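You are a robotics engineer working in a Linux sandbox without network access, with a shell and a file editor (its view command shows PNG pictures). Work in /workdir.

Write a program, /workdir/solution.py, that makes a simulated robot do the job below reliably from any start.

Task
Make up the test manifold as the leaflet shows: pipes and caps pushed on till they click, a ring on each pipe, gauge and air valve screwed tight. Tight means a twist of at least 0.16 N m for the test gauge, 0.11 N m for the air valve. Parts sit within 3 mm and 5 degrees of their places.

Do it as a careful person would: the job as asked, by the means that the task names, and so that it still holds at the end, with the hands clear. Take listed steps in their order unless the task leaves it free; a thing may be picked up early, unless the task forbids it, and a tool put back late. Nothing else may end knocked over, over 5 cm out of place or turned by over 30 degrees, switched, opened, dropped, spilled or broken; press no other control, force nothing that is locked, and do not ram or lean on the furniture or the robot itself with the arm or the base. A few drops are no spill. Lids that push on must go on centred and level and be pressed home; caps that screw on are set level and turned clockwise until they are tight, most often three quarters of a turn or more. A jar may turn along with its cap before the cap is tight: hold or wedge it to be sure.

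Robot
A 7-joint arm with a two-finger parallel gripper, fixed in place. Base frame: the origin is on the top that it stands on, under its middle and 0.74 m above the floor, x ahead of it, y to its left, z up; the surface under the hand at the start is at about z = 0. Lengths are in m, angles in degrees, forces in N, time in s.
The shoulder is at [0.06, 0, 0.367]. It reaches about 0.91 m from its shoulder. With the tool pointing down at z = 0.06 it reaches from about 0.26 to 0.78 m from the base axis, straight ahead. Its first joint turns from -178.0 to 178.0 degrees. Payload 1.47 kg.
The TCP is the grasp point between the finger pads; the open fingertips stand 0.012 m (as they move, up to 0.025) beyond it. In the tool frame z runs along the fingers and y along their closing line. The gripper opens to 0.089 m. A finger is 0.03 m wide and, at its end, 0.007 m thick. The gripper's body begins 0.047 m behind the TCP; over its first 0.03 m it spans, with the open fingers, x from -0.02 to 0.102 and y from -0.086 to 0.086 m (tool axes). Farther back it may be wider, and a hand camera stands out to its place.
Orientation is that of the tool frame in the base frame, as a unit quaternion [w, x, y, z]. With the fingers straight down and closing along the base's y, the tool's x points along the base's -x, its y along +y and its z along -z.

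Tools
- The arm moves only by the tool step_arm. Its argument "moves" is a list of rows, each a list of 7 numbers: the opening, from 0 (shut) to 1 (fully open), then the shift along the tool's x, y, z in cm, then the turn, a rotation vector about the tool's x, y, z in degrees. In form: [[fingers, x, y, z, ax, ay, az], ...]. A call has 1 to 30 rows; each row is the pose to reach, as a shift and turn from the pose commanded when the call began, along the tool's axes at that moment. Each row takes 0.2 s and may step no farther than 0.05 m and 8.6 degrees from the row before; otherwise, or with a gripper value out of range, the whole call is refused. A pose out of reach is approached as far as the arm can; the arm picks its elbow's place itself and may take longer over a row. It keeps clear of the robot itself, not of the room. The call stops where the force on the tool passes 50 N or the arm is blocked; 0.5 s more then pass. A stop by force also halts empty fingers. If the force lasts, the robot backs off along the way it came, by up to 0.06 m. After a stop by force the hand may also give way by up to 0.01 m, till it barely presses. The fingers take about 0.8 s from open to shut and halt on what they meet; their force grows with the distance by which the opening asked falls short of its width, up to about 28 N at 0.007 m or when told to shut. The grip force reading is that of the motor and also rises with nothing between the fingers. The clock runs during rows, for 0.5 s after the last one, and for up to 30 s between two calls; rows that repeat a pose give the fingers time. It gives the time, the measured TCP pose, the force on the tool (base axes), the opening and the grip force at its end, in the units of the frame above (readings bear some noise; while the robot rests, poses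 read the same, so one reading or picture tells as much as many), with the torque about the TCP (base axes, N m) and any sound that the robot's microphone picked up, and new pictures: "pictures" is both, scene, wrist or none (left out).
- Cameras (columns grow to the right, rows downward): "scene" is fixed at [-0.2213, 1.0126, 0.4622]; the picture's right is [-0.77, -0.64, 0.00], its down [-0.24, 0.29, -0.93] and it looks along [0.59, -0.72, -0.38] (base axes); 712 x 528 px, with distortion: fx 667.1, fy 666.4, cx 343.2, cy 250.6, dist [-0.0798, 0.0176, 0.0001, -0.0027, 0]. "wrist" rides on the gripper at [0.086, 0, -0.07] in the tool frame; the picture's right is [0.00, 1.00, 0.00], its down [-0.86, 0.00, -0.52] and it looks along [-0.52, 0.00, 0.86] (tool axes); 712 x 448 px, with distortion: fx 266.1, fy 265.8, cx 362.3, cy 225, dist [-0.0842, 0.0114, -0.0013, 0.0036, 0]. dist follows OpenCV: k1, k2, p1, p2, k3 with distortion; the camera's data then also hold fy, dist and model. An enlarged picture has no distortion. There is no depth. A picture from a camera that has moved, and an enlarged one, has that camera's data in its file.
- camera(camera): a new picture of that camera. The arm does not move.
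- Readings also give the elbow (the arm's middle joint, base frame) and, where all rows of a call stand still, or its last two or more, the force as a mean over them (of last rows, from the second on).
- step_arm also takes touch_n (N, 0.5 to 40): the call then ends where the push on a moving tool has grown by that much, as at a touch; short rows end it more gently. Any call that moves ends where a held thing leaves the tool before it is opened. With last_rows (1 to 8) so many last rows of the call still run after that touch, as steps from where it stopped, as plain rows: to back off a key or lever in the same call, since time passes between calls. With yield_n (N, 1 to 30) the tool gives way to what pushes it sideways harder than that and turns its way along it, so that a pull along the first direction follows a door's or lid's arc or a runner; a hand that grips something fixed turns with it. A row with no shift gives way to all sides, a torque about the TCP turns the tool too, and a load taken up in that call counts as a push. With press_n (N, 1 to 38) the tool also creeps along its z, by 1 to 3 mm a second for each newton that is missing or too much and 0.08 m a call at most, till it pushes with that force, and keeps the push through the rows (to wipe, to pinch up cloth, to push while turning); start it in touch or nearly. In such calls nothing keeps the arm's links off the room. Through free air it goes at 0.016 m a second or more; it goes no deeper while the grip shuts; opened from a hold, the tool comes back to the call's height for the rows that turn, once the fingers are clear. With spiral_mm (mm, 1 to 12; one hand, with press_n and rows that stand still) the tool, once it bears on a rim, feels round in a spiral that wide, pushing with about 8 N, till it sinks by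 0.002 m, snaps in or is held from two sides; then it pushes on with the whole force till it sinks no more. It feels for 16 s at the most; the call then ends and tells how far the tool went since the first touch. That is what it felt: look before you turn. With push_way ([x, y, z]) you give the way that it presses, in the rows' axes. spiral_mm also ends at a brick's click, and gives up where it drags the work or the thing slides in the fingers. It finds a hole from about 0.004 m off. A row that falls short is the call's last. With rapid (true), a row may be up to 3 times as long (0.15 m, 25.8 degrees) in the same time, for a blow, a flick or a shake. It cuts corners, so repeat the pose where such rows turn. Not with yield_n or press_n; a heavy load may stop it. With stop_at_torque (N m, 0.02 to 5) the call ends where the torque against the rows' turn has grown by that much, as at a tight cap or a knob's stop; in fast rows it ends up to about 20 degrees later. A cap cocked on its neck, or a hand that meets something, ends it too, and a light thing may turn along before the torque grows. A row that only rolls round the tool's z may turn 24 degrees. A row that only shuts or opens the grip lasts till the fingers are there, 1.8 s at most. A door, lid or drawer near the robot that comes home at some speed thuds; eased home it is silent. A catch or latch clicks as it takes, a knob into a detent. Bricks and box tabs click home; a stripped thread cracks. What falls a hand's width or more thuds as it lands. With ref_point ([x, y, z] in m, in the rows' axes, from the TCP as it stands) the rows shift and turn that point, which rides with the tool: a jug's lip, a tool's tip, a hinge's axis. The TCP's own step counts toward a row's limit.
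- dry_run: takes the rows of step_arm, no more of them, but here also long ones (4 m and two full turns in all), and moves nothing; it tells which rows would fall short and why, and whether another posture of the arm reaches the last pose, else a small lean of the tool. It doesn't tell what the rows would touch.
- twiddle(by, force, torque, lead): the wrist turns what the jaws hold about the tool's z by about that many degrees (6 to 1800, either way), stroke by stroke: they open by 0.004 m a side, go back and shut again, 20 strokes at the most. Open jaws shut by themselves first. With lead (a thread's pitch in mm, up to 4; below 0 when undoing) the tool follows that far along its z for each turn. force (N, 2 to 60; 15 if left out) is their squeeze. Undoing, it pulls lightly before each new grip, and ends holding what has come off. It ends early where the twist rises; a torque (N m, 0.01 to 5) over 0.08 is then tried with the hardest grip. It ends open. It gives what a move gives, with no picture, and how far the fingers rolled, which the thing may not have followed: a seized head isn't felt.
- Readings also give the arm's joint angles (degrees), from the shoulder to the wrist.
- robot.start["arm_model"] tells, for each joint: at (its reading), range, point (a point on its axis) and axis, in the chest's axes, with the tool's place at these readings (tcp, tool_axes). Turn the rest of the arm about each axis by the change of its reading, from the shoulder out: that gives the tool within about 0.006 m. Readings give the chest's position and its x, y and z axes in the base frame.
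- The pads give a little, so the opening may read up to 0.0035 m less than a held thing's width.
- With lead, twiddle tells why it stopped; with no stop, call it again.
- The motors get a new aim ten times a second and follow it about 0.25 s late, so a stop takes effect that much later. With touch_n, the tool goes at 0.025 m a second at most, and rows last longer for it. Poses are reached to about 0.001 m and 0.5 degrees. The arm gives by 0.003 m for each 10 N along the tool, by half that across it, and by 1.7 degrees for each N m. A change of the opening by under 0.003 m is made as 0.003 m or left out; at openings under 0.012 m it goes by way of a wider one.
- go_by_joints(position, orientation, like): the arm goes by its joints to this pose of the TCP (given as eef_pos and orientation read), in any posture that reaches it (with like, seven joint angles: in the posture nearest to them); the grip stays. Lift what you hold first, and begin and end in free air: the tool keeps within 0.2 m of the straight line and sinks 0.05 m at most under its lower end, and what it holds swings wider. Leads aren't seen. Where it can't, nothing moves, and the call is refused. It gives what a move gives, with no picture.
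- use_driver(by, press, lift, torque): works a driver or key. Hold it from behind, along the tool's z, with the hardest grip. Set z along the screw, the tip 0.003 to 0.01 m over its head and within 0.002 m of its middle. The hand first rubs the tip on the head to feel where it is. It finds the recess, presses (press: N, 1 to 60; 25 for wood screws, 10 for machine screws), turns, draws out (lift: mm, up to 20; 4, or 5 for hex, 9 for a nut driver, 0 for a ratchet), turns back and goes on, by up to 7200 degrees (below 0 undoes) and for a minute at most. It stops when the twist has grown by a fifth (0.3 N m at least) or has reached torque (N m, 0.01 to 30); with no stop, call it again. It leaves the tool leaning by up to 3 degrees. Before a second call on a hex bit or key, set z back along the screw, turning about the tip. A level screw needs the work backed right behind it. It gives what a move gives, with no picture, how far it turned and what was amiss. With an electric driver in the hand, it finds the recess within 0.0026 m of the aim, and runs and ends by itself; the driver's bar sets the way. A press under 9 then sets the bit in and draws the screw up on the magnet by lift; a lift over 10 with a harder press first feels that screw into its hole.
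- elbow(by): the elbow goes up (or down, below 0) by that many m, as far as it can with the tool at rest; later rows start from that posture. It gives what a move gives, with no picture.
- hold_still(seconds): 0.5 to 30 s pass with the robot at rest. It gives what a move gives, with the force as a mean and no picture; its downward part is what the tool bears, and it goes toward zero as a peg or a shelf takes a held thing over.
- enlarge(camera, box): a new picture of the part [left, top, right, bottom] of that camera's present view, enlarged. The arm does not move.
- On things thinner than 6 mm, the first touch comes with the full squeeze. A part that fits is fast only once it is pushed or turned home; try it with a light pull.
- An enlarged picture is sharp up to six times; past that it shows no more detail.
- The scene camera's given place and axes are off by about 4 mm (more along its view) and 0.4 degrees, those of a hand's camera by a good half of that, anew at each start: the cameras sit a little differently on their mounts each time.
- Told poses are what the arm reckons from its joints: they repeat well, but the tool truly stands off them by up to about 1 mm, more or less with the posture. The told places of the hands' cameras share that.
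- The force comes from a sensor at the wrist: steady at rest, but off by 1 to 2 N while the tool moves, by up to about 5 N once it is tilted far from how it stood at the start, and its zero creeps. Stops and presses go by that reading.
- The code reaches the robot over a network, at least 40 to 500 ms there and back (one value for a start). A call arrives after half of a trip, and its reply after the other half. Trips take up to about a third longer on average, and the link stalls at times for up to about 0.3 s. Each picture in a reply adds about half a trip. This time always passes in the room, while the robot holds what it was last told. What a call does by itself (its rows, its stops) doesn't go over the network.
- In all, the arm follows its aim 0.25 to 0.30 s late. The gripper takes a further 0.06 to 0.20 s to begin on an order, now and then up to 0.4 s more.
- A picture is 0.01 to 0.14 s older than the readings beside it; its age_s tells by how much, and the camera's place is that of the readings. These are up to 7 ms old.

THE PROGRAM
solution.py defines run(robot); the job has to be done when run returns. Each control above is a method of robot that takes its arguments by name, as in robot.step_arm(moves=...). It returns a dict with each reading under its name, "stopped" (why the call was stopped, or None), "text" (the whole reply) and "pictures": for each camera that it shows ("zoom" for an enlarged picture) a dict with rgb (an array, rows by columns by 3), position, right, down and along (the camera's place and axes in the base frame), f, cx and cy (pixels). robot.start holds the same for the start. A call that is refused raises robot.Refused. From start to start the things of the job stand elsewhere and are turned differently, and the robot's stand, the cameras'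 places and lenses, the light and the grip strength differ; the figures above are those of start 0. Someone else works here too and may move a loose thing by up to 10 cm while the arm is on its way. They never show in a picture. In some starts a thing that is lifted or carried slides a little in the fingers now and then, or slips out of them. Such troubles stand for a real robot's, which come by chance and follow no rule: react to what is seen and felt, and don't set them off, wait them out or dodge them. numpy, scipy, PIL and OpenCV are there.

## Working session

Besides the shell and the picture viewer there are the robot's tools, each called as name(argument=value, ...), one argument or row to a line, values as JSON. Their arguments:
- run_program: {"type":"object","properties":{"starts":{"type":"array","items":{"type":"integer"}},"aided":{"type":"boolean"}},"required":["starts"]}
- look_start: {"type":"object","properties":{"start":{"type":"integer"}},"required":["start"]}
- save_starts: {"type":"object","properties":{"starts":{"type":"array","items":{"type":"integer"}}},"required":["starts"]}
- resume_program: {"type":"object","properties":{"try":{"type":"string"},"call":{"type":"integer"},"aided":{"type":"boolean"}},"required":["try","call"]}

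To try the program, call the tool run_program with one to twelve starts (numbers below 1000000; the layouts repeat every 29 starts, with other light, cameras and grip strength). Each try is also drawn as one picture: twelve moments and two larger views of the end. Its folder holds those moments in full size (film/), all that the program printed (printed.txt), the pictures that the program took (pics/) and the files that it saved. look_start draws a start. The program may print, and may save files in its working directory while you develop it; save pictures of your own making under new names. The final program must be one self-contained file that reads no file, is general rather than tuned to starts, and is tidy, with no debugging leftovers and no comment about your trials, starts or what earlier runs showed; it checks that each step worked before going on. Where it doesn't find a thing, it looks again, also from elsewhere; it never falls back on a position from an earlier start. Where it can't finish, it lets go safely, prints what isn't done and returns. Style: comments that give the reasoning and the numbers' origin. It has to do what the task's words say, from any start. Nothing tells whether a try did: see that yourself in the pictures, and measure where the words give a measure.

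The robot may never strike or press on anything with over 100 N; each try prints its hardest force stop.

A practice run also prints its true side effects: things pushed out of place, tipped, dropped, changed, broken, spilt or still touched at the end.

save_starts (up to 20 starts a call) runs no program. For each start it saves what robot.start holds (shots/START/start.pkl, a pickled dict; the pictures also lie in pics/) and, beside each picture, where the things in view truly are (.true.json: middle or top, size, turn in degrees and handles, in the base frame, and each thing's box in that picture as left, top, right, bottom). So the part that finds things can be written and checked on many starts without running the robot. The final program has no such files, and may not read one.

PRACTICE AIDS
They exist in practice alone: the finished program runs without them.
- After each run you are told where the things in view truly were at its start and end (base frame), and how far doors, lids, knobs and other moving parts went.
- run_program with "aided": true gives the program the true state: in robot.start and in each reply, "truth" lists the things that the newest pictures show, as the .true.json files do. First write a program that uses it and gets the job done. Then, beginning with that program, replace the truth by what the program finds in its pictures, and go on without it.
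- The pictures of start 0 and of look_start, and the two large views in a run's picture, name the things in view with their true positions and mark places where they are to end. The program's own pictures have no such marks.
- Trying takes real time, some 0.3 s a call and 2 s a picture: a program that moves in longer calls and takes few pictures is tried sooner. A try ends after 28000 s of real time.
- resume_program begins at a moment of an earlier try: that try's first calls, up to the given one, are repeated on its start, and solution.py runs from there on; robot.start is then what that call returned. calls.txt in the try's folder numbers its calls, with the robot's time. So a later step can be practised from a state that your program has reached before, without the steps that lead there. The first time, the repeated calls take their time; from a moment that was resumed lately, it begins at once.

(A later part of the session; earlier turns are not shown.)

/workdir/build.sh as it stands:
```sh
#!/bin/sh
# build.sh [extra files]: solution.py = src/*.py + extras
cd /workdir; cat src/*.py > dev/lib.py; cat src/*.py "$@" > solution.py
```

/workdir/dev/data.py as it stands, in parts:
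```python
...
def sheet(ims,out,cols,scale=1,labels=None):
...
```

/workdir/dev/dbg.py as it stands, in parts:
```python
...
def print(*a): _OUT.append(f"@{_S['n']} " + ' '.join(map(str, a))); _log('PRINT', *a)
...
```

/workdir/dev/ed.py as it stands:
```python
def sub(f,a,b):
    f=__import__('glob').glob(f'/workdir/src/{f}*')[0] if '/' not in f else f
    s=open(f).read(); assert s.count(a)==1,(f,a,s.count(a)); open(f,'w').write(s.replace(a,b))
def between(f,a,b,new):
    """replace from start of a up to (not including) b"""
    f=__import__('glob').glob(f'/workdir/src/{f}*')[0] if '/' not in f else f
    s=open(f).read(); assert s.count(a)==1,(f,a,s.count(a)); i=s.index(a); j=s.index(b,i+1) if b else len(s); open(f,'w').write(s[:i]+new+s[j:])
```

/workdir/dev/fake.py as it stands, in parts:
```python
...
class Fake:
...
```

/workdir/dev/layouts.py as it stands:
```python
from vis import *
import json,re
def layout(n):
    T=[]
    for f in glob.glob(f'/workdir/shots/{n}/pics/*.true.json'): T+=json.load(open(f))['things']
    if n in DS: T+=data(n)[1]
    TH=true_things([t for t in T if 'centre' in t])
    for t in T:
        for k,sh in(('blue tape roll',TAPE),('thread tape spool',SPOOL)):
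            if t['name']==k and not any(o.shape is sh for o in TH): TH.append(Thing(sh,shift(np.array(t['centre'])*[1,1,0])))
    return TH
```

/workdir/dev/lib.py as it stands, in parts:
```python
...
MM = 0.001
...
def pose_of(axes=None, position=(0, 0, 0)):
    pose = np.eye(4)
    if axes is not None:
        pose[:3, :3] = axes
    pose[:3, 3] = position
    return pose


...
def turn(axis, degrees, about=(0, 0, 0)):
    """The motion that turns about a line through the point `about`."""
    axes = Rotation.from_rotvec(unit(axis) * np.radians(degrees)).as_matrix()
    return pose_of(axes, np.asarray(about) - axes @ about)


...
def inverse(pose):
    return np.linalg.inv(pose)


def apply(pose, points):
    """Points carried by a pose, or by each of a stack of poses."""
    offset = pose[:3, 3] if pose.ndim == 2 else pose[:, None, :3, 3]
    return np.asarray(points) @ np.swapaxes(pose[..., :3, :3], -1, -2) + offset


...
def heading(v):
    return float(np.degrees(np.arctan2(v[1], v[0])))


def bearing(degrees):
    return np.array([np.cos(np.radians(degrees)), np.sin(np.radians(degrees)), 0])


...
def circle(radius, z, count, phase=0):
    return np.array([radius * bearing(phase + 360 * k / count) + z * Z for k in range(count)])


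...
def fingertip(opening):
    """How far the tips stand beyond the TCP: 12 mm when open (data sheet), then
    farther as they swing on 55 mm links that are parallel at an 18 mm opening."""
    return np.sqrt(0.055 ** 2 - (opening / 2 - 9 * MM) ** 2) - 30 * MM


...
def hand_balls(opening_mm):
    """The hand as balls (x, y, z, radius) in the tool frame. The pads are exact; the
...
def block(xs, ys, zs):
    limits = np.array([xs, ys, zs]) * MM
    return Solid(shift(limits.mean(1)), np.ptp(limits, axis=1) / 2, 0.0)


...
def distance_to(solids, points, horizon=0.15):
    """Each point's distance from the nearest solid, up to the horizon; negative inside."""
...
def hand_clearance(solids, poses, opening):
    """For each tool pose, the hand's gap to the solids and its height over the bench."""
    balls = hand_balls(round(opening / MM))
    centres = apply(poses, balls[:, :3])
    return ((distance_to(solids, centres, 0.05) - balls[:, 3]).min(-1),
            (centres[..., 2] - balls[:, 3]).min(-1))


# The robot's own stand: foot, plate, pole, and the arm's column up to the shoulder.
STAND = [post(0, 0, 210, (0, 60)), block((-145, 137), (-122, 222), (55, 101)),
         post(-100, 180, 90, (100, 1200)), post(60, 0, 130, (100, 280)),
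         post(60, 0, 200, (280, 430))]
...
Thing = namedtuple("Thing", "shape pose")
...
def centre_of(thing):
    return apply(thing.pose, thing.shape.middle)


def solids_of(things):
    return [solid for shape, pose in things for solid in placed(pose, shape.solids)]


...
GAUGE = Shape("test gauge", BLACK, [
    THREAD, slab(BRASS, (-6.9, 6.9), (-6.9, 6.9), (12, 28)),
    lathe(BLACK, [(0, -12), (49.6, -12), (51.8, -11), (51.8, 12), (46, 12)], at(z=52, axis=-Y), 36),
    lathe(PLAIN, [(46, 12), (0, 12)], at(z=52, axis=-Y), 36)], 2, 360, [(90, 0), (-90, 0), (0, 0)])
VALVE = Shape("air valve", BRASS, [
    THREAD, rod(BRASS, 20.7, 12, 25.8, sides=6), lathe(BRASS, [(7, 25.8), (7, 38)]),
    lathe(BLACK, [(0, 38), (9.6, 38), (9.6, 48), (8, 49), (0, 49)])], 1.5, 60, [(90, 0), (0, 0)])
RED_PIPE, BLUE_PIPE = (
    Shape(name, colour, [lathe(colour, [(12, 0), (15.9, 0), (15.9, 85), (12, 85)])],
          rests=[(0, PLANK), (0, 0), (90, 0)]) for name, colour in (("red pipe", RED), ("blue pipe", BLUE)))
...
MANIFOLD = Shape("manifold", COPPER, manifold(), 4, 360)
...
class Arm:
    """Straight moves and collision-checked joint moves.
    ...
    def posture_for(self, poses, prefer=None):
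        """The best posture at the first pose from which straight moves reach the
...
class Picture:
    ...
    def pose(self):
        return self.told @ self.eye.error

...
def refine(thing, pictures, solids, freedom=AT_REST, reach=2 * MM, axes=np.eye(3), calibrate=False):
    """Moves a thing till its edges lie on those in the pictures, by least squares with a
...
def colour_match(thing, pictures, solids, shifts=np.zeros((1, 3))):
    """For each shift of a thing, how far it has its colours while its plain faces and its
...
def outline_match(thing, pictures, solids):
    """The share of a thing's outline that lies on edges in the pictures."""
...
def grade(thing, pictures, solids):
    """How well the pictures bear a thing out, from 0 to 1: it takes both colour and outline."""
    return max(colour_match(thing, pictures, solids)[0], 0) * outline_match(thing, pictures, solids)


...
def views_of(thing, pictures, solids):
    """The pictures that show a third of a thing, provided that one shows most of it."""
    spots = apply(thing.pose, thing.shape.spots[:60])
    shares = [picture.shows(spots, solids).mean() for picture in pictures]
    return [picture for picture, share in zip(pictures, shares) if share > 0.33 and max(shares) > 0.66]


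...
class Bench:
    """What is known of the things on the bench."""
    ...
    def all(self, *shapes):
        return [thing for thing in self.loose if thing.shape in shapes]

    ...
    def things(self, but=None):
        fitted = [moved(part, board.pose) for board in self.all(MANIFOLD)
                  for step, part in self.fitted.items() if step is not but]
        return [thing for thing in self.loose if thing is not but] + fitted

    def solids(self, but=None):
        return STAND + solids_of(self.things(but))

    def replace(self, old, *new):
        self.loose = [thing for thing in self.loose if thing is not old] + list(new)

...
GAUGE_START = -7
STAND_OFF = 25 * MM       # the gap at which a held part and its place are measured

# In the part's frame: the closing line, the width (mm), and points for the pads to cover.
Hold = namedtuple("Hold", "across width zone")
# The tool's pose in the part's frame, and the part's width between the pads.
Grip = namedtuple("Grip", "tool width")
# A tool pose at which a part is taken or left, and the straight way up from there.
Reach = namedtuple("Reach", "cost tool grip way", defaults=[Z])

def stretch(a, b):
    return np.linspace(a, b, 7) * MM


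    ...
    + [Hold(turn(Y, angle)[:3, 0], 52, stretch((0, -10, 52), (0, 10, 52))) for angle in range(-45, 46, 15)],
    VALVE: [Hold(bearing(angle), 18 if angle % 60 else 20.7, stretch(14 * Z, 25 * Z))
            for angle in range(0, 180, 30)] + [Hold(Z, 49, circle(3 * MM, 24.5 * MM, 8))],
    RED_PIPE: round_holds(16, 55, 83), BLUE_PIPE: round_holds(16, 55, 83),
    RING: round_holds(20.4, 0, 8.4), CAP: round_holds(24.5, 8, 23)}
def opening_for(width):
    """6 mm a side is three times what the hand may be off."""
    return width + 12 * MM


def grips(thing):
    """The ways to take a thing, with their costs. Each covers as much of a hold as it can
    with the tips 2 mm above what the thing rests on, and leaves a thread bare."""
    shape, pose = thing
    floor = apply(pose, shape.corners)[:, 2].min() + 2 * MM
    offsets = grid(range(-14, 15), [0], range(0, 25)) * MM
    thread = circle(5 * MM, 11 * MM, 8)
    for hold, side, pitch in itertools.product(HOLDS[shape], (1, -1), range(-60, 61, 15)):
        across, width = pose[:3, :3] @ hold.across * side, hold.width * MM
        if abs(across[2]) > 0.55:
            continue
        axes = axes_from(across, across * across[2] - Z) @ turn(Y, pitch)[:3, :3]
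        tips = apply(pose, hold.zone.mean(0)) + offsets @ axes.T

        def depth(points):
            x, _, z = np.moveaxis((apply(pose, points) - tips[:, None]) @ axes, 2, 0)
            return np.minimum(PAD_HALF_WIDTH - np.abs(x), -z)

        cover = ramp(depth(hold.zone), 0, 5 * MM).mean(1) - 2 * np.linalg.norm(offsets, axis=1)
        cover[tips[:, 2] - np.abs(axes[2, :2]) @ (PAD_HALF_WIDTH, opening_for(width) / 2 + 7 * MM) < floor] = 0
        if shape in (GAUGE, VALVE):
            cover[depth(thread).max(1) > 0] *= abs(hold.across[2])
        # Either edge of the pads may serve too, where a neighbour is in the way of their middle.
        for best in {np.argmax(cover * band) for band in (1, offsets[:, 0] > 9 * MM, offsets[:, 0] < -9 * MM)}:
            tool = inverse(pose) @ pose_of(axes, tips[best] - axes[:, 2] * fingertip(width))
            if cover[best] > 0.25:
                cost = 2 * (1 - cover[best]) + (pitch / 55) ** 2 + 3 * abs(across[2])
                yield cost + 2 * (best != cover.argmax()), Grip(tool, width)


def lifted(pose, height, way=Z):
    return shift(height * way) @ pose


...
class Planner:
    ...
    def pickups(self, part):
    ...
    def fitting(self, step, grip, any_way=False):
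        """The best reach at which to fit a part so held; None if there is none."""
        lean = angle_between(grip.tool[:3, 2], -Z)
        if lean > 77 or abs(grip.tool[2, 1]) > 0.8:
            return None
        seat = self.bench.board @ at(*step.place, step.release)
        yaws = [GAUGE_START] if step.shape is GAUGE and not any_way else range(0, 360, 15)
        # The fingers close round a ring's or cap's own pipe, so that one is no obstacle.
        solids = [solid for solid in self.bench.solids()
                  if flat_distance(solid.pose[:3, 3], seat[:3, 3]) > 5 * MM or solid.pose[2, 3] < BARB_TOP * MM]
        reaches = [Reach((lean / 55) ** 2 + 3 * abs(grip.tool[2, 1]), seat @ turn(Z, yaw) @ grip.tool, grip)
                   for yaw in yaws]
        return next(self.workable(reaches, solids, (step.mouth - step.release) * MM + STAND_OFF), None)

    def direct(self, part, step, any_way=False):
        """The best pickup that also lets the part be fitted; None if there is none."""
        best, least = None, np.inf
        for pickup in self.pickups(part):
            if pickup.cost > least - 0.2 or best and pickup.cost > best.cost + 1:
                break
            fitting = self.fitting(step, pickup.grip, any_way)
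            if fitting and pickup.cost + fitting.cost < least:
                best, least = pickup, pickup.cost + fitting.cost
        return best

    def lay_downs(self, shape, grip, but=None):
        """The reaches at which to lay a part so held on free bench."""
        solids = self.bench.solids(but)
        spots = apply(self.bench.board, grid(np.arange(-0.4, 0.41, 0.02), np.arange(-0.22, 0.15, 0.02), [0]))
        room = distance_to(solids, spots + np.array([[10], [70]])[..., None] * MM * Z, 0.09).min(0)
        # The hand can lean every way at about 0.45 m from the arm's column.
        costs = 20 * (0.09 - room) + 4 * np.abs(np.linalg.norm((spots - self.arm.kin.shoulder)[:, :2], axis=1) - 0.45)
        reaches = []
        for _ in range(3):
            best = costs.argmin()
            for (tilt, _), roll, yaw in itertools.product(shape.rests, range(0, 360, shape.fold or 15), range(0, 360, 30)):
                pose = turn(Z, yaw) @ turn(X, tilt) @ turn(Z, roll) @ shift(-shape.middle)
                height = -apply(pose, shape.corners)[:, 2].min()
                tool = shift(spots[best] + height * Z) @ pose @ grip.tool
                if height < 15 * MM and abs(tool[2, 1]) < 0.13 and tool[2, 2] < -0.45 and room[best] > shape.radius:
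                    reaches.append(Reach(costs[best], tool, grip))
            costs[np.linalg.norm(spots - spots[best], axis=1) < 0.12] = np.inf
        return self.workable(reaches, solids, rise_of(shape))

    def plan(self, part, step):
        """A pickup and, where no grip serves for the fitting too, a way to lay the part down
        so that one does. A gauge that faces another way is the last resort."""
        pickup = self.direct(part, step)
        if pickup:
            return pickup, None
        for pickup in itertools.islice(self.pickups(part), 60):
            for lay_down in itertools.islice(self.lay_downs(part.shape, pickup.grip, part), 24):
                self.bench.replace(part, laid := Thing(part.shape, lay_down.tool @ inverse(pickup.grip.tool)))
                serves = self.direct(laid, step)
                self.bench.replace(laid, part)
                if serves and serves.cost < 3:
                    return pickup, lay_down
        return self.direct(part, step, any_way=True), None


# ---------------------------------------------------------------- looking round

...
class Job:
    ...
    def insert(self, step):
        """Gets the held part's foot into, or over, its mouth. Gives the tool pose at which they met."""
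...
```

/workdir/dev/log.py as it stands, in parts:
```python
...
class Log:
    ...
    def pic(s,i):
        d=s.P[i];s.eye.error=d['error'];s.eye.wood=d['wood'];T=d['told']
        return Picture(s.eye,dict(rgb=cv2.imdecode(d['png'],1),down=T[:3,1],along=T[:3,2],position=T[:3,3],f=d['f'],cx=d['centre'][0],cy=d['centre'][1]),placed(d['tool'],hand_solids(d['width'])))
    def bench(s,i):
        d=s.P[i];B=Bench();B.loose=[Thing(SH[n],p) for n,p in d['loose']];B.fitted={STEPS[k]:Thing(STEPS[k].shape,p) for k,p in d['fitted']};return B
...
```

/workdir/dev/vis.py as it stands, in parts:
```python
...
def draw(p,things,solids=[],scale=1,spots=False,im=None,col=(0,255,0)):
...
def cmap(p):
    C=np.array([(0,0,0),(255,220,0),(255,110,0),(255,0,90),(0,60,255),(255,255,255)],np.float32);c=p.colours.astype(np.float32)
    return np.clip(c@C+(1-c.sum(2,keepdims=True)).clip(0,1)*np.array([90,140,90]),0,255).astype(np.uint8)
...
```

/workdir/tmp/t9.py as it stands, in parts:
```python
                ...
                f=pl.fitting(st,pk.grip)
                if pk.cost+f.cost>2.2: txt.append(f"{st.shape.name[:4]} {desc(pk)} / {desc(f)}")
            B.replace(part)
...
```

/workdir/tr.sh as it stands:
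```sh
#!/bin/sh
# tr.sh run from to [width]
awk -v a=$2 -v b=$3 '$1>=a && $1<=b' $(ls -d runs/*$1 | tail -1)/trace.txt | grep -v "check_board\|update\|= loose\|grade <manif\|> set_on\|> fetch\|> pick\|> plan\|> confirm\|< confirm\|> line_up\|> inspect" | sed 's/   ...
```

View /workdir/tmp/a.png

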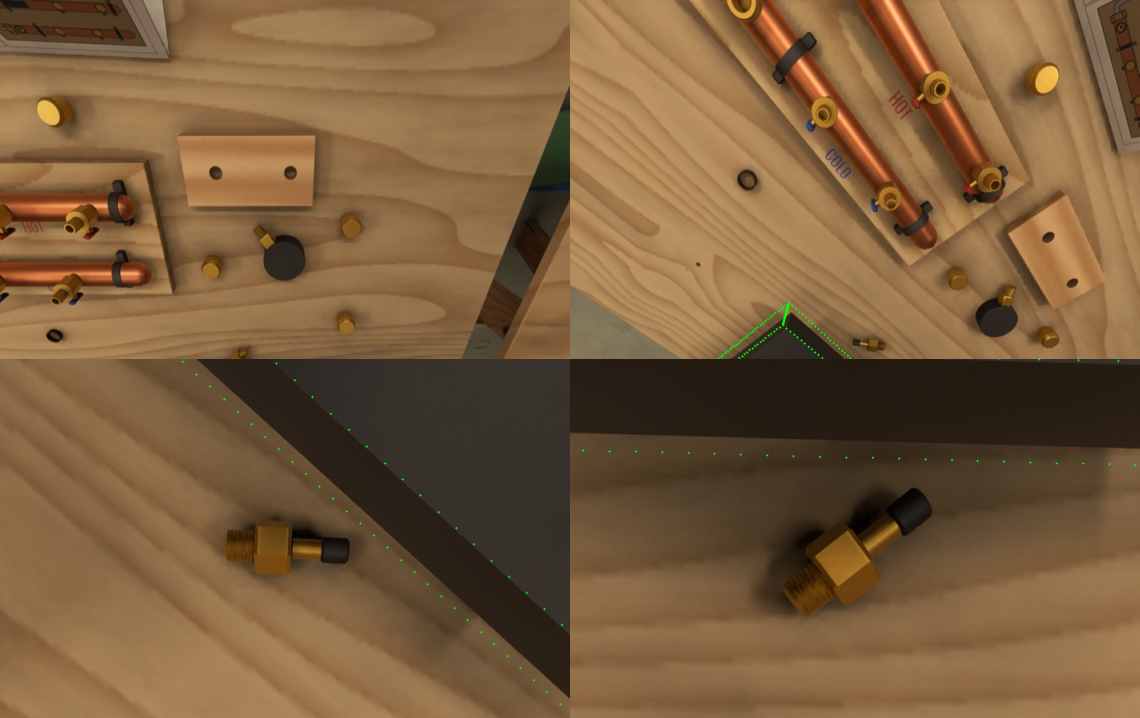

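```bash
cd /workdir && PYTHONPATH=dev python - <<'E'
from ed import *
sub('30','block((-145, 137), (-122, 222), (55, 101))','block((-145, 135), (-122, 222), (58, 101))')
between('70','        if shape in (GAUGE, VALVE):\n            cover','def lifted','''        usual = np.argmax(cover * (shape not in (GAUGE, VALVE) or depth(thread).max(1) <= 0))
        # In a tight spot the pads may cover the thread, or hold with one of their edges.
        for best in {usual} | {np.argmax(cover * band) for band in (1, offsets[:, 0] > 9 * MM, offsets[:, 0] < -9 * MM)}:
            tool = inverse(pose) @ pose_of(axes, tips[best] - axes[:, 2] * fingertip(width))
            if cover[best] > 0.25:
                makeshift = best != usual or hold.across is Z
                yield 2 * (1 - cover[best]) + (pitch / 55) ** 2 + 3 * abs(across[2]) + 2 * makeshift, Grip(tool, width)


''')
between('70','    def direct(','    def lay_downs','''    def direct(self, part, step, any_way=False):
        """The best pickup that also lets the part be fitted, with the cost of both; or None."""
        best, first = None, np.inf
        for pickup in self.pickups(part):
            if best and pickup.cost > min(best.cost - 0.2, first + 1):
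                break
            fitting = self.fitting(step, pickup.grip, any_way)
            if fitting and not (best and best.cost < pickup.cost + fitting.cost):
                best, first = pickup._replace(cost=pickup.cost + fitting.cost), min(first, pickup.cost)
        return best

''')
between('70','    def plan(',None,'''    def plan(self, part, step):
        """A pickup and, where no grip serves well for the fitting too, a way to lay the part
        down so that one does. A gauge that faces another way is the last resort."""
        direct = self.direct(part, step)
        if direct and direct.cost < AWKWARD:
            return direct, None
        for pickup in itertools.islice(self.pickups(part), 20):
            for lay_down in itertools.islice(self.lay_downs(part.shape, pickup.grip, part), 24):
                self.bench.replace(part, laid := Thing(part.shape, lay_down.tool @ inverse(pickup.grip.tool)))
                serves = self.direct(laid, step)
                self.bench.replace(laid, part)
                if serves and serves.cost < AWKWARD - 1:
                    return pickup, lay_down
        return direct or self.direct(part, step, any_way=True), None


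''')
sub('70','''STAND_OFF = 25 * MM ''','''AWKWARD = 5.5             # a plan's cost; turning a lying valve upright takes 4 at the best
STAND_OFF = 25 * MM ''')
E
./build.sh dev/dbg.py; sed -i 's/if pk.cost+f.cost>2.2/if pk.cost>3/' tmp/t9.py
export OMP_NUM_THREADS=1 OPENBLAS_NUM_THREADS=1; (timeout 550 python tmp/t9.py 0 18 27 1 > tmp/a.txt 2>&1 & timeout 550 python tmp/t9.py 3 17 19 23 > tmp/b.txt 2>&1; wait; cat tmp/a.txt tmp/b.txt)
```

```text
0 30s [air valve FAIL NOPICK 1s]
18 42s [air  RESTAGE c3.4 p0 w49 / c0.0 p0 w49 4s]
27 38s air  c4.1 p-45 w21 / c2.0 p45 w21
1 38s [test RESTAGE c0.4 p-0 w52 / c0.2 p-0 w52 14s], [air  RESTAGE c0.7 p15 w21 / c0.2 p15 w21 3s]
3 43s [test RESTAGE c0.4 p-0 w52 / c0.1 p-0 w52 8s], [air  RESTAGE c2.2 p-0 w49 / c0.1 p-0 w49 3s]
17 32s [air  RESTAGE c2.6 p-0 w49 / c0.1 p-0 w49 4s]
19 41s [test RESTAGE c0.4 p-0 w52 / c0.3 p-0 w52 8s], [air  RESTAGE c2.5 p-15 w49 / c0.3 p-15 w49 4s]
23 32s [test RESTAGE c0.4 p-0 w52 / c0.2 p-0 w52 7s], air  c3.8 p-60 w21 / c1.5 p30 w21
```

```bash
cd /workdir && cat > tmp/u3.py <<'E'
import sys; sys.path.insert(0,'dev')
from layouts import *
np.set_printoptions(suppress=True,linewidth=200)
for n in(0,3):
  B=Bench();B.loose=layout(n);arm=Arm(Fake(n),B.solids);th=B.all(VALVE)[0];R=[]
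  print(n,centre_of(th).round(3),th.pose[:3,2].round(2),[(t.shape.name,round(float(distance_to(solids_of([t]),centre_of(th)[None])[0])*1000)) for t in B.things(th) if distance_to(solids_of([t]),centre_of(th)[None])[0]<.06])
  for cost,g in grips(th):
    T=th.pose@g.tool;b=hand_balls(round(opening_for(g.width)/MM))
    P=np.array([lifted(T,h,-T[:3,2]) for h in(0,.02,.04,.07)]);D=distance_to(B.solids(th),apply(P,b[:,:3]))-b[:,3];k=np.unravel_index(D.argmin(),D.shape)
    R.append((round(D.min()*1000),float(round(cost,1)),T[:3,2].round(2).tolist(),float(T[2,0].round(1)),g.width,int(k[0]),(b[k[1],:3]*1000).round().tolist(),round(hand_clearance([],P,g.width)[1].min()*1000,1),arm.posture_for([T]) is not None))
  for r in sorted([r for r in R if r[4]<.03])[::-1][:6]: print(r)
E
export OMP_NUM_THREADS=1 OPENBLAS_NUM_THREADS=1; python tmp/u3.py
```

```text
0 [0.149 0.079 0.009] [-0.63  0.78  0.  ] []
(0, 4.1, [-0.55, 0.67, -0.5], 0.9, 0.0207, 0, [12.0, -48.0, -38.0], np.float64(2.2), True)
(0, 4.1, [-0.55, 0.67, -0.5], -0.9, 0.0207, 0, [-12.0, 48.0, -38.0], np.float64(-28.4), True)
(-10, 3.8, [-0.44, 0.55, -0.71], 0.7, 0.0207, 0, [27.0, -48.0, -50.0], np.float64(2.6), True)
(-10, 3.8, [-0.44, 0.55, -0.71], -0.7, 0.0207, 0, [0.0, 66.0, -46.0], np.float64(2.6), True)
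(-11, 2.0, [-0.44, 0.55, -0.71], -0.7, 0.0207, 0, [-12.0, 48.0, -38.0], np.float64(2.6), True)
(-13, 2.0, [-0.44, 0.55, -0.71], 0.7, 0.0207, 0, [27.0, -48.0, -50.0], np.float64(2.6), True)
3 [ 0.408 -0.172  0.009] [-0.63 -0.78  0.  ] [('manifold', 30)]
(0, 4.1, [0.55, 0.67, -0.5], 0.9, 0.0207, 0, [-8.0, -30.0, 13.0], np.float64(2.2), True)
(0, 4.1, [0.55, 0.67, -0.5], -0.9, 0.0207, 0, [8.0, 30.0, 13.0], np.float64(-28.4), True)
(0, 3.8, [0.44, 0.55, -0.71], 0.7, 0.0207, 0, [-8.0, -30.0, 13.0], np.float64(2.6), True)
(0, 3.8, [0.44, 0.55, -0.71], -0.7, 0.0207, 0, [8.0, 30.0, 13.0], np.float64(2.6), True)
(0, 3.2, [0.31, 0.39, -0.87], 0.5, 0.0207, 0, [-8.0, -30.0, 13.0], np.float64(2.2), True)
(0, 3.2, [0.31, 0.39, -0.87], -0.5, 0.0207, 0, [8.0, 30.0, 13.0], np.float64(2.2), True)
```

```bash
cd /workdir && PYTHONPATH=dev python - <<'E'
from ed import *
between('70',"# In the part's frame: the closing line",'# A tool pose at which','''# In the part's frame: the closing line, the width (mm), and points for the pads to cover.
# A hold that is not firm serves only to move the part to free bench.
Hold = namedtuple("Hold", "across width zone firm", defaults=[True])
# The tool's pose in the part's frame, and the part's width between the pads.
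Grip = namedtuple("Grip", "tool width firm", defaults=[True])
''')
between('70','    VALVE: [Hold(','    RED_PIPE: round','''    VALVE: [Hold(bearing(angle), 18 if angle % 60 else 20.7, stretch(14 * Z, 25 * Z)) for angle in range(0, 180, 30)]
    + [Hold(turn(bearing(angle + 90), askew)[:3, :3] @ bearing(angle), 23, stretch(14 * Z, 25 * Z), False)
       for angle in (0, 60, 120) for askew in (-20, 20)]
    + [Hold(Z, 49, circle(3 * MM, 24.5 * MM, 8), False)],
''')
between('70','                makeshift = best','def lifted','''                cost = 2 * (1 - cover[best]) + (pitch / 55) ** 2 + 3 * abs(across[2])
                yield cost + 2 * (best != usual or not hold.firm), Grip(tool, width, hold.firm)


''')
sub('70','if lean > 77 or abs(grip.tool[2, 1]) > 0.8:','if lean > 77 or not grip.firm:')
E
./build.sh dev/dbg.py; export OMP_NUM_THREADS=1 OPENBLAS_NUM_THREADS=1; (timeout 550 python tmp/t9.py 0 > tmp/a.txt 2>&1 & timeout 550 python tmp/t9.py 3 > tmp/b.txt 2>&1; wait; cat tmp/a.txt tmp/b.txt)
```

```text
0 32s [air  RESTAGE c5.0 p45 w23 along / c0.0 p45 w23 3s]
3 45s [test RESTAGE c0.4 p-0 w52 / c0.1 p-0 w52 9s], [air  RESTAGE c2.2 p-0 w49 / c0.1 p-0 w49 4s]
```

run_program(
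  starts=[0,3,4,5,7,18],
  aided=true,
)

```text
start 0: the program ran to its end; ended at 685 s after 385 calls; force stops 0; side effects: none; picture: runs/015_start0/film.png
truly, at the start (base frame, m): black crimp ring middle [0.517, 0.611, 0.004], turned -76.0 degrees; black crimp ring middle [0.191, 0.346, 0.004], turned -85.0 degrees; black crimp ring middle [0.36, 0.723, 0.004], turned 36.0 degrees; black crimp ring middle [0.307, 0.584, 0.004], turned -130.0 degrees; blue pipe stub middle [0.367, 0.621, 0.061], turned -89.0 degrees; blue pipe stub middle [0.427, 0.571, 0.061], turned -89.0 degrees; red pipe stub middle [0.367, 0.571, 0.061], turned -89.0 degrees; red pipe stub middle [0.427, 0.621, 0.061], turned -89.0 degrees; push-fit cap middle [0.476, 0.227, 0.014], turned -172.0 degrees; push-fit cap middle [0.308, 0.094, 0.014], turned 158.0 degrees; push-fit cap middle [0.361, -0.076, 0.014], turned 72.0 degrees; push-fit cap middle [0.221, -0.084, 0.014], turned -161.0 degrees; test gauge middle [0.328, 0.011, 0.012], turned -50.0 degrees; gauge block middle [0.42, 0.04, 0.01], turned -90.0 degrees; leaflet middle [0.621, 0.315, 0.133], turned -92.0 degrees; thread tape spool middle [0.65, -0.1, 0.008], turned -90.0 degrees
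truly, at the end (base frame, m): black crimp ring middle [0.517, 0.611, 0.004], turned -76.0 degrees; black crimp ring middle [0.191, 0.346, 0.004], turned -85.0 degrees; black crimp ring middle [0.36, 0.723, 0.004], turned 36.0 degrees; black crimp ring middle [0.307, 0.584, 0.004], turned -130.0 degrees; blue pipe stub middle [0.367, 0.621, 0.061], turned -89.0 degrees; blue pipe stub middle [0.427, 0.571, 0.061], turned -89.0 degrees; red pipe stub middle [0.39, 0.295, 0.125], turned 104.0 degrees; red pipe stub middle [0.427, 0.621, 0.061], turned -89.0 degrees; push-fit cap middle [0.476, 0.227, 0.014], turned -172.0 degrees; push-fit cap middle [0.308, 0.094, 0.014], turned 158.0 degrees; push-fit cap middle [0.361, -0.076, 0.014], turned 72.0 degrees; push-fit cap middle [0.221, -0.084, 0.014], turned -161.0 degrees; test gauge middle [0.39, 0.385, 0.097], turned -89.0 degrees; air valve middle [0.31, 0.43, 0.083], turned 35.0 degrees; peg block middle [0.397, 0.596, 0.017], turned -89.0 degrees; blue tape roll middle [0.64, 0.77, 0.024], turned -90.0 degrees
@151 air valve: there is no clear way for the arm
@272 red pipe: the red pipe does not sit right
@277 red pipe: the red pipe does not sit right
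@306 red pipe: no red pipe is found that the hand can take
@331 red pipe: no red pipe is found that the hand can take
@356 red pipe: no red pipe is found that the hand can take
@381 red pipe: no red pipe is found that the hand can take
@382 Stopped: the red pipe could not be fitted. Not done: red pipe, blue pipe, blue pipe, ring, ring, ring, ring, cap, cap, cap, cap.
calls 382 pics 70 robot 684s cpu 82s real 613s

start 3: the program ran to its end; ended at 713 s after 349 calls; force stops 0; side effects: header stub4 is still touched; picture: runs/015_start3/film.png
truly, at the start (base frame, m): black crimp ring middle [0.467, 0.247, 0.004], turned -1.0 degrees; black crimp ring middle [0.593, 0.379, 0.004], turned -62.0 degrees; black crimp ring middle [0.5, -0.128, 0.004], turned -31.0 degrees; black crimp ring middle [0.682, 0.337, 0.004], turned 109.0 degrees; blue pipe stub middle [0.606, 0.246, 0.061], turned -129.0 degrees; blue pipe stub middle [0.622, 0.169, 0.061], turned -129.0 degrees; red pipe stub middle [0.575, 0.207, 0.061], turned -129.0 degrees; red pipe stub middle [0.653, 0.208, 0.061], turned -129.0 degrees; push-fit cap middle [0.35, 0.094, 0.014], turned -2.0 degrees; push-fit cap middle [0.25, 0.051, 0.014], turned -2.0 degrees; push-fit cap middle [0.16, -0.201, 0.014], turned -134.0 degrees; push-fit cap middle [0.216, -0.13, 0.014], turned 47.0 degrees; test gauge middle [0.256, -0.176, 0.012], turned 134.0 degrees; air valve middle [0.408, -0.172, 0.009], turned -39.0 degrees; manifold board middle [0.438, 0.014, 0.041], turned -135.0 degrees; peg block middle [0.614, 0.208, 0.017], turned -129.0 degrees
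truly, at the end (base frame, m): black crimp ring middle [0.467, 0.247, 0.004], turned -1.0 degrees; black crimp ring middle [0.593, 0.379, 0.004], turned -62.0 degrees; black crimp ring middle [0.5, -0.128, 0.004], turned -31.0 degrees; black crimp ring middle [0.682, 0.337, 0.004], turned 109.0 degrees; blue pipe stub middle [0.606, 0.246, 0.061], turned -129.0 degrees; blue pipe stub middle [0.622, 0.169, 0.061], turned -129.0 degrees; red pipe stub middle [0.448, -0.031, 0.125], turned 21.0 degrees; red pipe stub middle [0.654, 0.208, 0.218], turned -125.0 degrees; push-fit cap middle [0.35, 0.094, 0.014], turned -2.0 degrees; push-fit cap middle [0.25, 0.051, 0.014], turned -2.0 degrees; push-fit cap middle [0.16, -0.201, 0.014], turned -134.0 degrees; push-fit cap middle [0.216, -0.13, 0.014], turned 47.0 degrees; test gauge middle [0.511, 0.033, 0.097], turned -133.0 degrees; air valve middle [0.486, 0.121, 0.083], turned 111.0 degrees; peg block middle [0.614, 0.208, 0.017], turned -129.0 degrees; manifold board middle [0.437, 0.015, 0.041], turned -135.0 degrees
@159 air valve: the part slipped out of the fingers
@179 air valve: the part slipped out of the fingers
@208 air valve: there is no clear way for the arm
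@304 red pipe: the red pipe does not sit right
@342 red pipe: there is no clear way for the arm
@343 red pipe: there is no clear way for the arm
@344 red pipe: there is no clear way for the arm
@345 red pipe: there is no clear way for the arm
@346 Stopped: the red pipe could not be fitted. Not done: red pipe, blue pipe, blue pipe, ring, ring, ring, ring, cap, cap, cap, cap.
calls 346 pics 50 robot 713s cpu 86s real 622s

start 4: the program ran to its end; ended at 690 s after 312 calls; force stops 0; side effects: header stub1 is still touched; picture: runs/015_start4/film.png
truly, at the start (base frame, m): black crimp ring middle [0.238, -0.066, 0.004], turned 93.0 degrees; black crimp ring middle [0.368, 0.278, 0.004], turned 117.0 degrees; black crimp ring middle [0.188, -0.168, 0.004], turned -142.0 degrees; black crimp ring middle [0.291, 0.285, 0.004], turned 115.0 degrees; blue pipe stub middle [0.327, 0.155, 0.061], turned -97.0 degrees; blue pipe stub middle [0.38, 0.097, 0.061], turned -97.0 degrees; red pipe stub middle [0.321, 0.105, 0.061], turned -97.0 degrees; red pipe stub middle [0.387, 0.147, 0.061], turned -97.0 degrees; push-fit cap middle [0.196, 0.03, 0.014], turned 8.0 degrees; push-fit cap middle [0.137, -0.396, 0.014], turned 97.0 degrees; push-fit cap middle [0.546, -0.419, 0.014], turned -77.0 degrees; push-fit cap middle [0.18, -0.119, 0.014], turned -54.0 degrees; test gauge middle [0.453, -0.555, 0.012], turned -28.0 degrees; air valve middle [0.34, -0.372, 0.009], turned -133.0 degrees; gauge block middle [0.42, -0.41, 0.01], turned -90.0 degrees; manifold board middle [0.35, -0.13, 0.041], turned -90.0 degrees
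truly, at the end (base frame, m): black crimp ring middle [0.238, -0.066, 0.004], turned 93.0 degrees; black crimp ring middle [0.368, 0.278, 0.004], turned 117.0 degrees; black crimp ring middle [0.188, -0.168, 0.004], turned -142.0 degrees; black crimp ring middle [0.291, 0.285, 0.004], turned 115.0 degrees; blue pipe stub middle [0.328, 0.155, 0.218], turned -97.0 degrees; blue pipe stub middle [0.38, 0.097, 0.061], turned -97.0 degrees; red pipe stub middle [0.389, -0.155, 0.125], turned 33.0 degrees; red pipe stub middle [0.389, -0.245, 0.125], turned 172.0 degrees; push-fit cap middle [0.196, 0.03, 0.014], turned 8.0 degrees; push-fit cap middle [0.137, -0.396, 0.014], turned 97.0 degrees; push-fit cap middle [0.546, -0.419, 0.014], turned -77.0 degrees; push-fit cap middle [0.18, -0.119, 0.014], turned -54.0 degrees; test gauge middle [0.388, -0.065, 0.097], turned -90.0 degrees; air valve middle [0.308, -0.021, 0.083], turned 177.0 degrees; peg block middle [0.354, 0.126, 0.017], turned -97.0 degrees; manifold board middle [0.349, -0.13, 0.041], turned -90.0 degrees
@50 test gauge: the fingers did not close on the test gauge
@308 blue pipe: there is no clear way for the arm
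@309 blue pipe: there is no clear way for the arm
@310 blue pipe: there is no clear way for the arm
@311 blue pipe: there is no clear way for the arm
@312 Stopped: the blue pipe could not be fitted. Not done: blue pipe, blue pipe, ring, ring, ring, ring, cap, cap, cap, cap.
calls 312 pics 49 robot 689s cpu 71s real 599s

start 5: the program ran to its end; ended at 51 s after 27 calls; force stops 0; side effects: none; picture: runs/015_start5/film.png
truly, at the start (base frame, m): black crimp ring middle [0.66, 0.249, 0.004], turned 56.0 degrees; black crimp ring middle [0.542, 0.125, 0.004], turned -143.0 degrees; black crimp ring middle [0.62, 0.212, 0.004], turned -155.0 degrees; black crimp ring middle [0.36, 0.257, 0.004], turned 94.0 degrees; blue pipe stub middle [0.683, 0.122, 0.061], turned -137.0 degrees; blue pipe stub middle [0.687, 0.044, 0.061], turned -137.0 degrees; red pipe stub middle [0.646, 0.088, 0.061], turned -137.0 degrees; red pipe stub middle [0.724, 0.078, 0.061], turned -137.0 degrees; push-fit cap middle [0.375, 0.143, 0.014], turned 81.0 degrees; push-fit cap middle [0.21, -0.122, 0.014], turned -154.0 degrees; push-fit cap middle [0.268, -0.012, 0.014], turned -133.0 degrees; push-fit cap middle [0.164, -0.082, 0.014], turned 132.0 degrees; test gauge middle [0.311, -0.385, 0.012], turned -70.0 degrees; air valve middle [0.14, -0.223, 0.009], turned 80.0 degrees; manifold board middle [0.438, -0.057, 0.041], turned -135.0 degrees; peg block middle [0.685, 0.083, 0.017], turned -137.0 degrees
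truly, at the end (base frame, m): black crimp ring middle [0.66, 0.249, 0.004], turned 56.0 degrees; black crimp ring middle [0.542, 0.125, 0.004], turned -143.0 degrees; black crimp ring middle [0.62, 0.212, 0.004], turned -155.0 degrees; black crimp ring middle [0.36, 0.257, 0.004], turned 94.0 degrees; blue pipe stub middle [0.683, 0.122, 0.061], turned -137.0 degrees; blue pipe stub middle [0.687, 0.044, 0.061], turned -137.0 degrees; red pipe stub middle [0.646, 0.088, 0.061], turned -137.0 degrees; red pipe stub middle [0.724, 0.078, 0.061], turned -137.0 degrees; push-fit cap middle [0.375, 0.143, 0.014], turned 81.0 degrees; push-fit cap middle [0.21, -0.122, 0.014], turned -154.0 degrees; push-fit cap middle [0.268, -0.012, 0.014], turned -133.0 degrees; push-fit cap middle [0.164, -0.082, 0.014], turned 132.0 degrees; test gauge middle [0.311, -0.385, 0.012], turned -70.0 degrees; air valve middle [0.14, -0.223, 0.009], turned 80.0 degrees; peg block middle [0.685, 0.083, 0.017], turned -137.0 degrees; leaflet middle [0.671, -0.227, 0.133], turned -135.0 degrees
@27 Traceback (most recent call last):
  File "solution.py", line 1802, in run
    try: _run(_Robot(robot))
         ~~~~^^^^^^^^^^^^^^^
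  File "solution.py", line 1715, in run
    job.scout.explore()
    ~~~~~~~~~~~~~~~~~^^
  File "solution.py", line 1746, in g
    try: r = f(self, *a, **k)
             ~^^^^^^^^^^^^^^^
  File "solution.py", line 1377, in explore
    board, = self.bench.all(MANIFOLD)
    ^^^^^^
ValueError: not enough values to unpack (expected 1, got 0)

calls 27 pics 7 robot 51s cpu 127s real 230s

start 7: the program ran to its end; ended at 1161 s after 582 calls; force stops 0; side effects: none; picture: runs/015_start7/film.png
truly, at the start (base frame, m): black crimp ring middle [0.421, 0.443, 0.004], turned -47.0 degrees; black crimp ring middle [0.369, 0.694, 0.004], turned 28.0 degrees; black crimp ring middle [0.091, 0.559, 0.004], turned 2.0 degrees; black crimp ring middle [0.114, 0.459, 0.004], turned 90.0 degrees; blue pipe stub middle [0.235, 0.6, 0.061], turned -103.0 degrees; blue pipe stub middle [0.283, 0.537, 0.061], turned -103.0 degrees; red pipe stub middle [0.224, 0.551, 0.061], turned -103.0 degrees; red pipe stub middle [0.294, 0.586, 0.061], turned -103.0 degrees; push-fit cap middle [0.345, -0.069, 0.014], turned 15.0 degrees; push-fit cap middle [0.186, 0.267, 0.014], turned -9.0 degrees; push-fit cap middle [0.451, 0.046, 0.014], turned 35.0 degrees; test gauge middle [0.327, 0.094, 0.039], turned -89.0 degrees; air valve middle [0.295, -0.034, 0.009], turned 167.0 degrees; peg block middle [0.259, 0.569, 0.017], turned -103.0 degrees; manifold board middle [0.3, 0.32, 0.041], turned -90.0 degrees
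truly, at the end (base frame, m): black crimp ring middle [0.339, 0.206, 0.086], turned -99.0 degrees; black crimp ring middle [0.258, 0.25, 0.086], turned 68.0 degrees; black crimp ring middle [0.259, 0.341, 0.086], turned -71.0 degrees; black crimp ring middle [0.339, 0.296, 0.086], turned 95.0 degrees; blue pipe stub middle [0.258, 0.251, 0.125], turned -173.0 degrees; blue pipe stub middle [0.259, 0.341, 0.125], turned 103.0 degrees; red pipe stub middle [0.339, 0.295, 0.125], turned 38.0 degrees; red pipe stub middle [0.338, 0.205, 0.125], turned 56.0 degrees; push-fit cap middle [0.339, 0.295, 0.159], turned -104.0 degrees; push-fit cap middle [0.259, 0.341, 0.159], turned -89.0 degrees; push-fit cap middle [0.186, 0.267, 0.014], turned -9.0 degrees; push-fit cap middle [0.338, 0.205, 0.159], turned 54.0 degrees; test gauge middle [0.339, 0.385, 0.097], turned -106.0 degrees; air valve middle [0.259, 0.431, 0.083], turned 172.0 degrees; manifold board middle [0.299, 0.321, 0.041], turned -90.0 degrees; gauge block middle [0.37, 0.04, 0.01], turned -90.0 degrees
@300 blue pipe: the blue pipe does not sit right
@375 ring: the fingers did not close on the ring
@458 cap: there is no clear way for the arm
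@566 cap: there is no clear way for the arm
@571 cap: there is no clear way for the arm
@576 cap: there is no clear way for the arm
@581 cap: there is no clear way for the arm
@582 Stopped: the cap could not be fitted. Not done: cap.
calls 582 pics 92 robot 1160s cpu 104s real 1044s

start 18: the program ran to its end; ended at 651 s after 349 calls; force stops 0; side effects: none; picture: runs/015_start18/film.png
truly, at the start (base frame, m): black crimp ring middle [0.478, 0.533, 0.004], turned 101.0 degrees; black crimp ring middle [0.158, 0.232, 0.004], turned 165.0 degrees; black crimp ring middle [0.189, 0.608, 0.004], turned -107.0 degrees; black crimp ring middle [0.132, 0.371, 0.004], turned 88.0 degrees; blue pipe stub middle [0.334, 0.545, 0.061], turned -104.0 degrees; blue pipe stub middle [0.38, 0.482, 0.061], turned -104.0 degrees; red pipe stub middle [0.322, 0.497, 0.061], turned -104.0 degrees; red pipe stub middle [0.392, 0.531, 0.061], turned -104.0 degrees; push-fit cap middle [0.432, 0.258, 0.014], turned 34.0 degrees; push-fit cap middle [0.318, -0.159, 0.014], turned 129.0 degrees; push-fit cap middle [0.259, -0.18, 0.014], turned 127.0 degrees; test gauge middle [0.467, -0.037, 0.012], turned -32.0 degrees; air valve middle [0.392, -0.12, 0.009], turned 85.0 degrees; leaflet middle [0.579, 0.233, 0.133], turned -91.0 degrees; manifold board middle [0.3, 0.22, 0.041], turned -90.0 degrees; gauge block middle [0.36, -0.037, 0.01], turned -91.0 degrees
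truly, at the end (base frame, m): black crimp ring middle [0.478, 0.533, 0.004], turned 101.0 degrees; black crimp ring middle [0.158, 0.232, 0.004], turned 165.0 degrees; black crimp ring middle [0.189, 0.608, 0.004], turned -107.0 degrees; black crimp ring middle [0.132, 0.371, 0.004], turned 88.0 degrees; blue pipe stub middle [0.334, 0.545, 0.061], turned -104.0 degrees; blue pipe stub middle [0.38, 0.482, 0.061], turned -104.0 degrees; red pipe stub middle [0.34, 0.196, 0.125], turned 79.0 degrees; red pipe stub middle [0.34, 0.106, 0.125], turned -169.0 degrees; push-fit cap middle [0.432, 0.258, 0.014], turned 34.0 degrees; push-fit cap middle [0.318, -0.159, 0.014], turned 129.0 degrees; push-fit cap middle [0.245, -0.061, 0.014], turned -97.0 degrees; push-fit cap middle [0.259, -0.18, 0.014], turned 127.0 degrees; test gauge middle [0.341, 0.286, 0.097], turned -91.0 degrees; air valve middle [0.261, 0.331, 0.083], turned -23.0 degrees; manifold board middle [0.301, 0.221, 0.041], turned -90.0 degrees; leaflet middle [0.579, 0.233, 0.133], turned -91.0 degrees
@330 red pipe: the red pipe does not sit right
@335 red pipe: the red pipe does not sit right
@340 red pipe: the red pipe does not sit right
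@345 red pipe: the red pipe does not sit right
@346 Stopped: the red pipe could not be fitted. Not done: red pipe, blue pipe, blue pipe, ring, ring, ring, ring, cap, cap, cap, cap.
calls 346 pics 58 robot 651s cpu 64s real 558s
```

```bash
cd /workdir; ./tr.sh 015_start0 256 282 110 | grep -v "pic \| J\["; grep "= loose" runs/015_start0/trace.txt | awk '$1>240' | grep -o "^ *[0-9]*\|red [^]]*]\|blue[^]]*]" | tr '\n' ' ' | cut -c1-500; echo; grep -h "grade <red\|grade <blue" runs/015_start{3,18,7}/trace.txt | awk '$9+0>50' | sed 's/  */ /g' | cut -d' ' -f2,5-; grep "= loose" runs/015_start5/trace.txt
```

```text
256 . 8r [ 0. 1. -0.] {'touch_n': 4} [390.3 295.5 169.6] F [ 0.6 -0.7 0.6] Tz 0.01 w 15.6 
256 < insert P[390.4 295. 174.7]z[-0. -0. -1.]x60
257 . 9r [ 0. 1.26 -0. ] {'touch_n': 4} [390.4 295.5 158.3] F [ 0.8 -0.5 1.1] Tz 0.01 w 15.6 STOP  9: touch 
257 > push 0.154 0.600
258 . 5r [ 0. 0.2 -0. ] [390.5 295.7 158.2] F [-0.7 -1.8 5.3] Tz 0.01 w 15.6 
259 . 5r [ 0. 0.2 -0. ] [390.7 295.8 158.2] F [-2.4 -3.4 9.8] Tz 0.01 w 15.6 
260 . 5r [ 0. 0.2 -0. ] [390.7 296. 158.1] F [-2.6 -3.6 13.3] Tz 0.01 w 15.6 
261 . 5r [ 0. 0.2 -0. ] [391.4 297. 157.8] F [-3.1 -3.8 16.4] Tz 0.0 w 15.6 
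262 . 5r [ 0. 0.2 -0. ] [391.7 297.3 157.7] F [-3.9 -3.2 18.2] Tz 0.0 w 15.6 
263 . 5r [ 0. 0.2 -0. ] [391.7 297.2 157.7] F [-6.2 -5.5 23.3] Tz -0.02 w 15.6 
264 . 5r [ 0. 0.2 -0. ] [391.8 297.2 157.6] F [-8. -7.1 27.7] Tz -0.04 w 15.6 
265 . 5r [ 0. 0.2 -0. ] [391.2 296.8 152.6] F [-7.1 -5.5 23.6] Tz 0.0 w 15.6 HEARD snap 
266 . 4r [ 0. -1.03 -0.1 ] [391. 296.8 152.6] F [ 0.4 -0.7 1.3] Tz 0.03 w 15.6 
267 . 2r [ 0.32 0. -0. ] [391. 296.8 152.6] F [ 0.6 -0.4 0.8] Tz 0.01 w 27.6 
268 . 6r [ 0.32 -5.76 -0. ] [390.8 296.6 210. ] F [ 0.8 -0.3 0.3] Tz 0.01 w 27.6 
268 > secure [red pipe (25, 40)]
268 > look [390. 294.7 133.3] 0.070 0.220 45
270 . 2r [ 0.32 -0. 0. ] [424.5 325.3 275.1] F [ 0.7 -0.7 0. ] Tz -0.06 w 27.6 
272 grade <red pipe [392.7 296.7 86.8] tilt4.3 yaw-91.5> 0.66
272 < inspect <red pipe [22.7 42.4 86.8] tilt4.3 yaw-1.4>
272 < secure False
272 PRINT red pipe: the red pipe does not sit right
272 > recover red pipe
273 . 2r [ 0.32 -0.85 0. ] [424.2 324.9 284.6] F [ 0.7 -0.5 0.1] Tz -0.04 w 27.6 
273 > secure [red pipe (25, 40)]
273 > look [390.3 294.4 133.3] 0.070 0.220 45
275 . 2r [ 0.32 -0. 0. ] [424.6 325.4 275.4] F [ 0.5 -0.6 0.4] Tz -0.04 w 27.6 
277 grade <red pipe [393. 297. 87.3] tilt5.0 yaw-92.8> 0.64
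277 < inspect <red pipe [22.4 42.7 87.3] tilt5.0 yaw-2.7>
277 < secure False
277 PRINT red pipe: the red pipe does not sit right
277 > recover red pipe
278 . 2r [ 0.32 -0.85 0. ] [424.2 325.1 285. ] F [ 0.5 -0.4 0.1] Tz -0.02 w 27.6 
278 > secure [red pipe (25, 40)]
278 > look [390.3 294.4 133.3] 0.070 0.220 45
280 . 2r [ 0.32 -0. 0. ] [424.8 325.4 275.3] F [ 0.6 -0.4 0.4] Tz -0.03 w 27.6 
282 grade <red pipe [390. 294.4 81.9] tilt0.4 yaw-92.9> 0.86
282 < inspect <red pipe [25.1 39.8 81.9] tilt0.4 yaw-2.8>
282 < secure True
282 > complete [red pipe (115, 40)]
282 > survey 0
282 > look [190.8 649.8 -0. ] 0.240 0.480 5 -101.389
 241 red [367 571] blue[427 572]  300 blue[427 571] blue[366 621] red [426 622]  303 blue[427 571] blue[367 621]  306 blue[427 572] blue[366 621]  325 blue[427 572] blue[367 621] red [426 622]  328 blue[427 571] blue[367 621]  331 blue[427 571] blue[366 621]  350 blue[427 572] blue[367 621] red [426 622]  353 blue[427 571] blue[367 621]  356 blue[427 571] blue[366 621]  375 blue[427 572] blue[366 621] red [426 622]  378 blue[427 571] blue[367 621]  381 blue[427 572] blue[366 621] 

   4    5.5   = loose mani[439 -52]
  27   50.6  = loose leaf[ 672 -222] red [647  92] blue[683 126] spoo[ 357 -564] tape[962  60] blue[916 379] red [724  76] test[ 314 -382]
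```

```bash
cd /workdir && cat > tmp/u4.py <<'E'
import sys; sys.path.insert(0,'dev')
from log import *
ims=[];lab=[]
L=Log('015_start0')
for n in(271,241,303):
    i=[k for k,d in enumerate(L.P) if d['n']==n][0];p=L.pic(i);B=L.bench(i)
    ims+=[draw(p,B.things()),cmap(p)];lab+=[n,n]
    print(n,[(t.shape.name,round(float(colour_match(t,[p],B.solids(t))[0]),2),round(float(outline_match(t,[p],B.solids(t))),2),round(float(grade(refine(t,[p],B.solids(t)),[p],B.solids(t))),2)) for t in B.all(RED_PIPE,BLUE_PIPE)])
L=Log('015_start5');B=L.bench(6);P=[L.pic(i) for i in range(1,7)];b=B.all(MANIFOLD)[0];V=views_of(b,P,STAND)
r=refine(b,V,STAND);print(len(V),b.pose[:3,3],heading(b.pose[:3,0]),r.pose[:3,3],heading(r.pose[:3,0]),colour_match(r,V,STAND),outline_match(r,V,STAND),np.exp(L.eye.wood)-10)
ims+=[draw(V[0],[r]),cmap(V[0])];lab+=[5,5]
sheet(ims[0::2]+ims[1::2],'tmp/a.png',4,.55,lab[0::2]*2)
E
export OMP_NUM_THREADS=1 OPENBLAS_NUM_THREADS=1; python tmp/u4.py
```

```text
271 [('blue pipe', 0.0, 0.0, 0.0)]
241 [('red pipe', 0.91, 1.0, 0.89), ('red pipe', 0.19, 0.89, 0.18), ('blue pipe', 0.18, 1.0, 0.18), ('blue pipe', 0.93, 1.0, 0.9)]
303 [('blue pipe', 0.92, 0.9, 0.94), ('blue pipe', 0.92, 0.96, 0.92), ('red pipe', 0.16, 0.51, 0.17)]
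4 [ 4.38874154e-01 -5.17739363e-02 -3.47798069e-09] -135.17041001480203 [ 4.38978672e-01 -5.30078882e-02 -5.38930900e-08] -135.13227460889874 [0.44040705] 0.6404244839661696 [199.       150.99998  100.000015]
```

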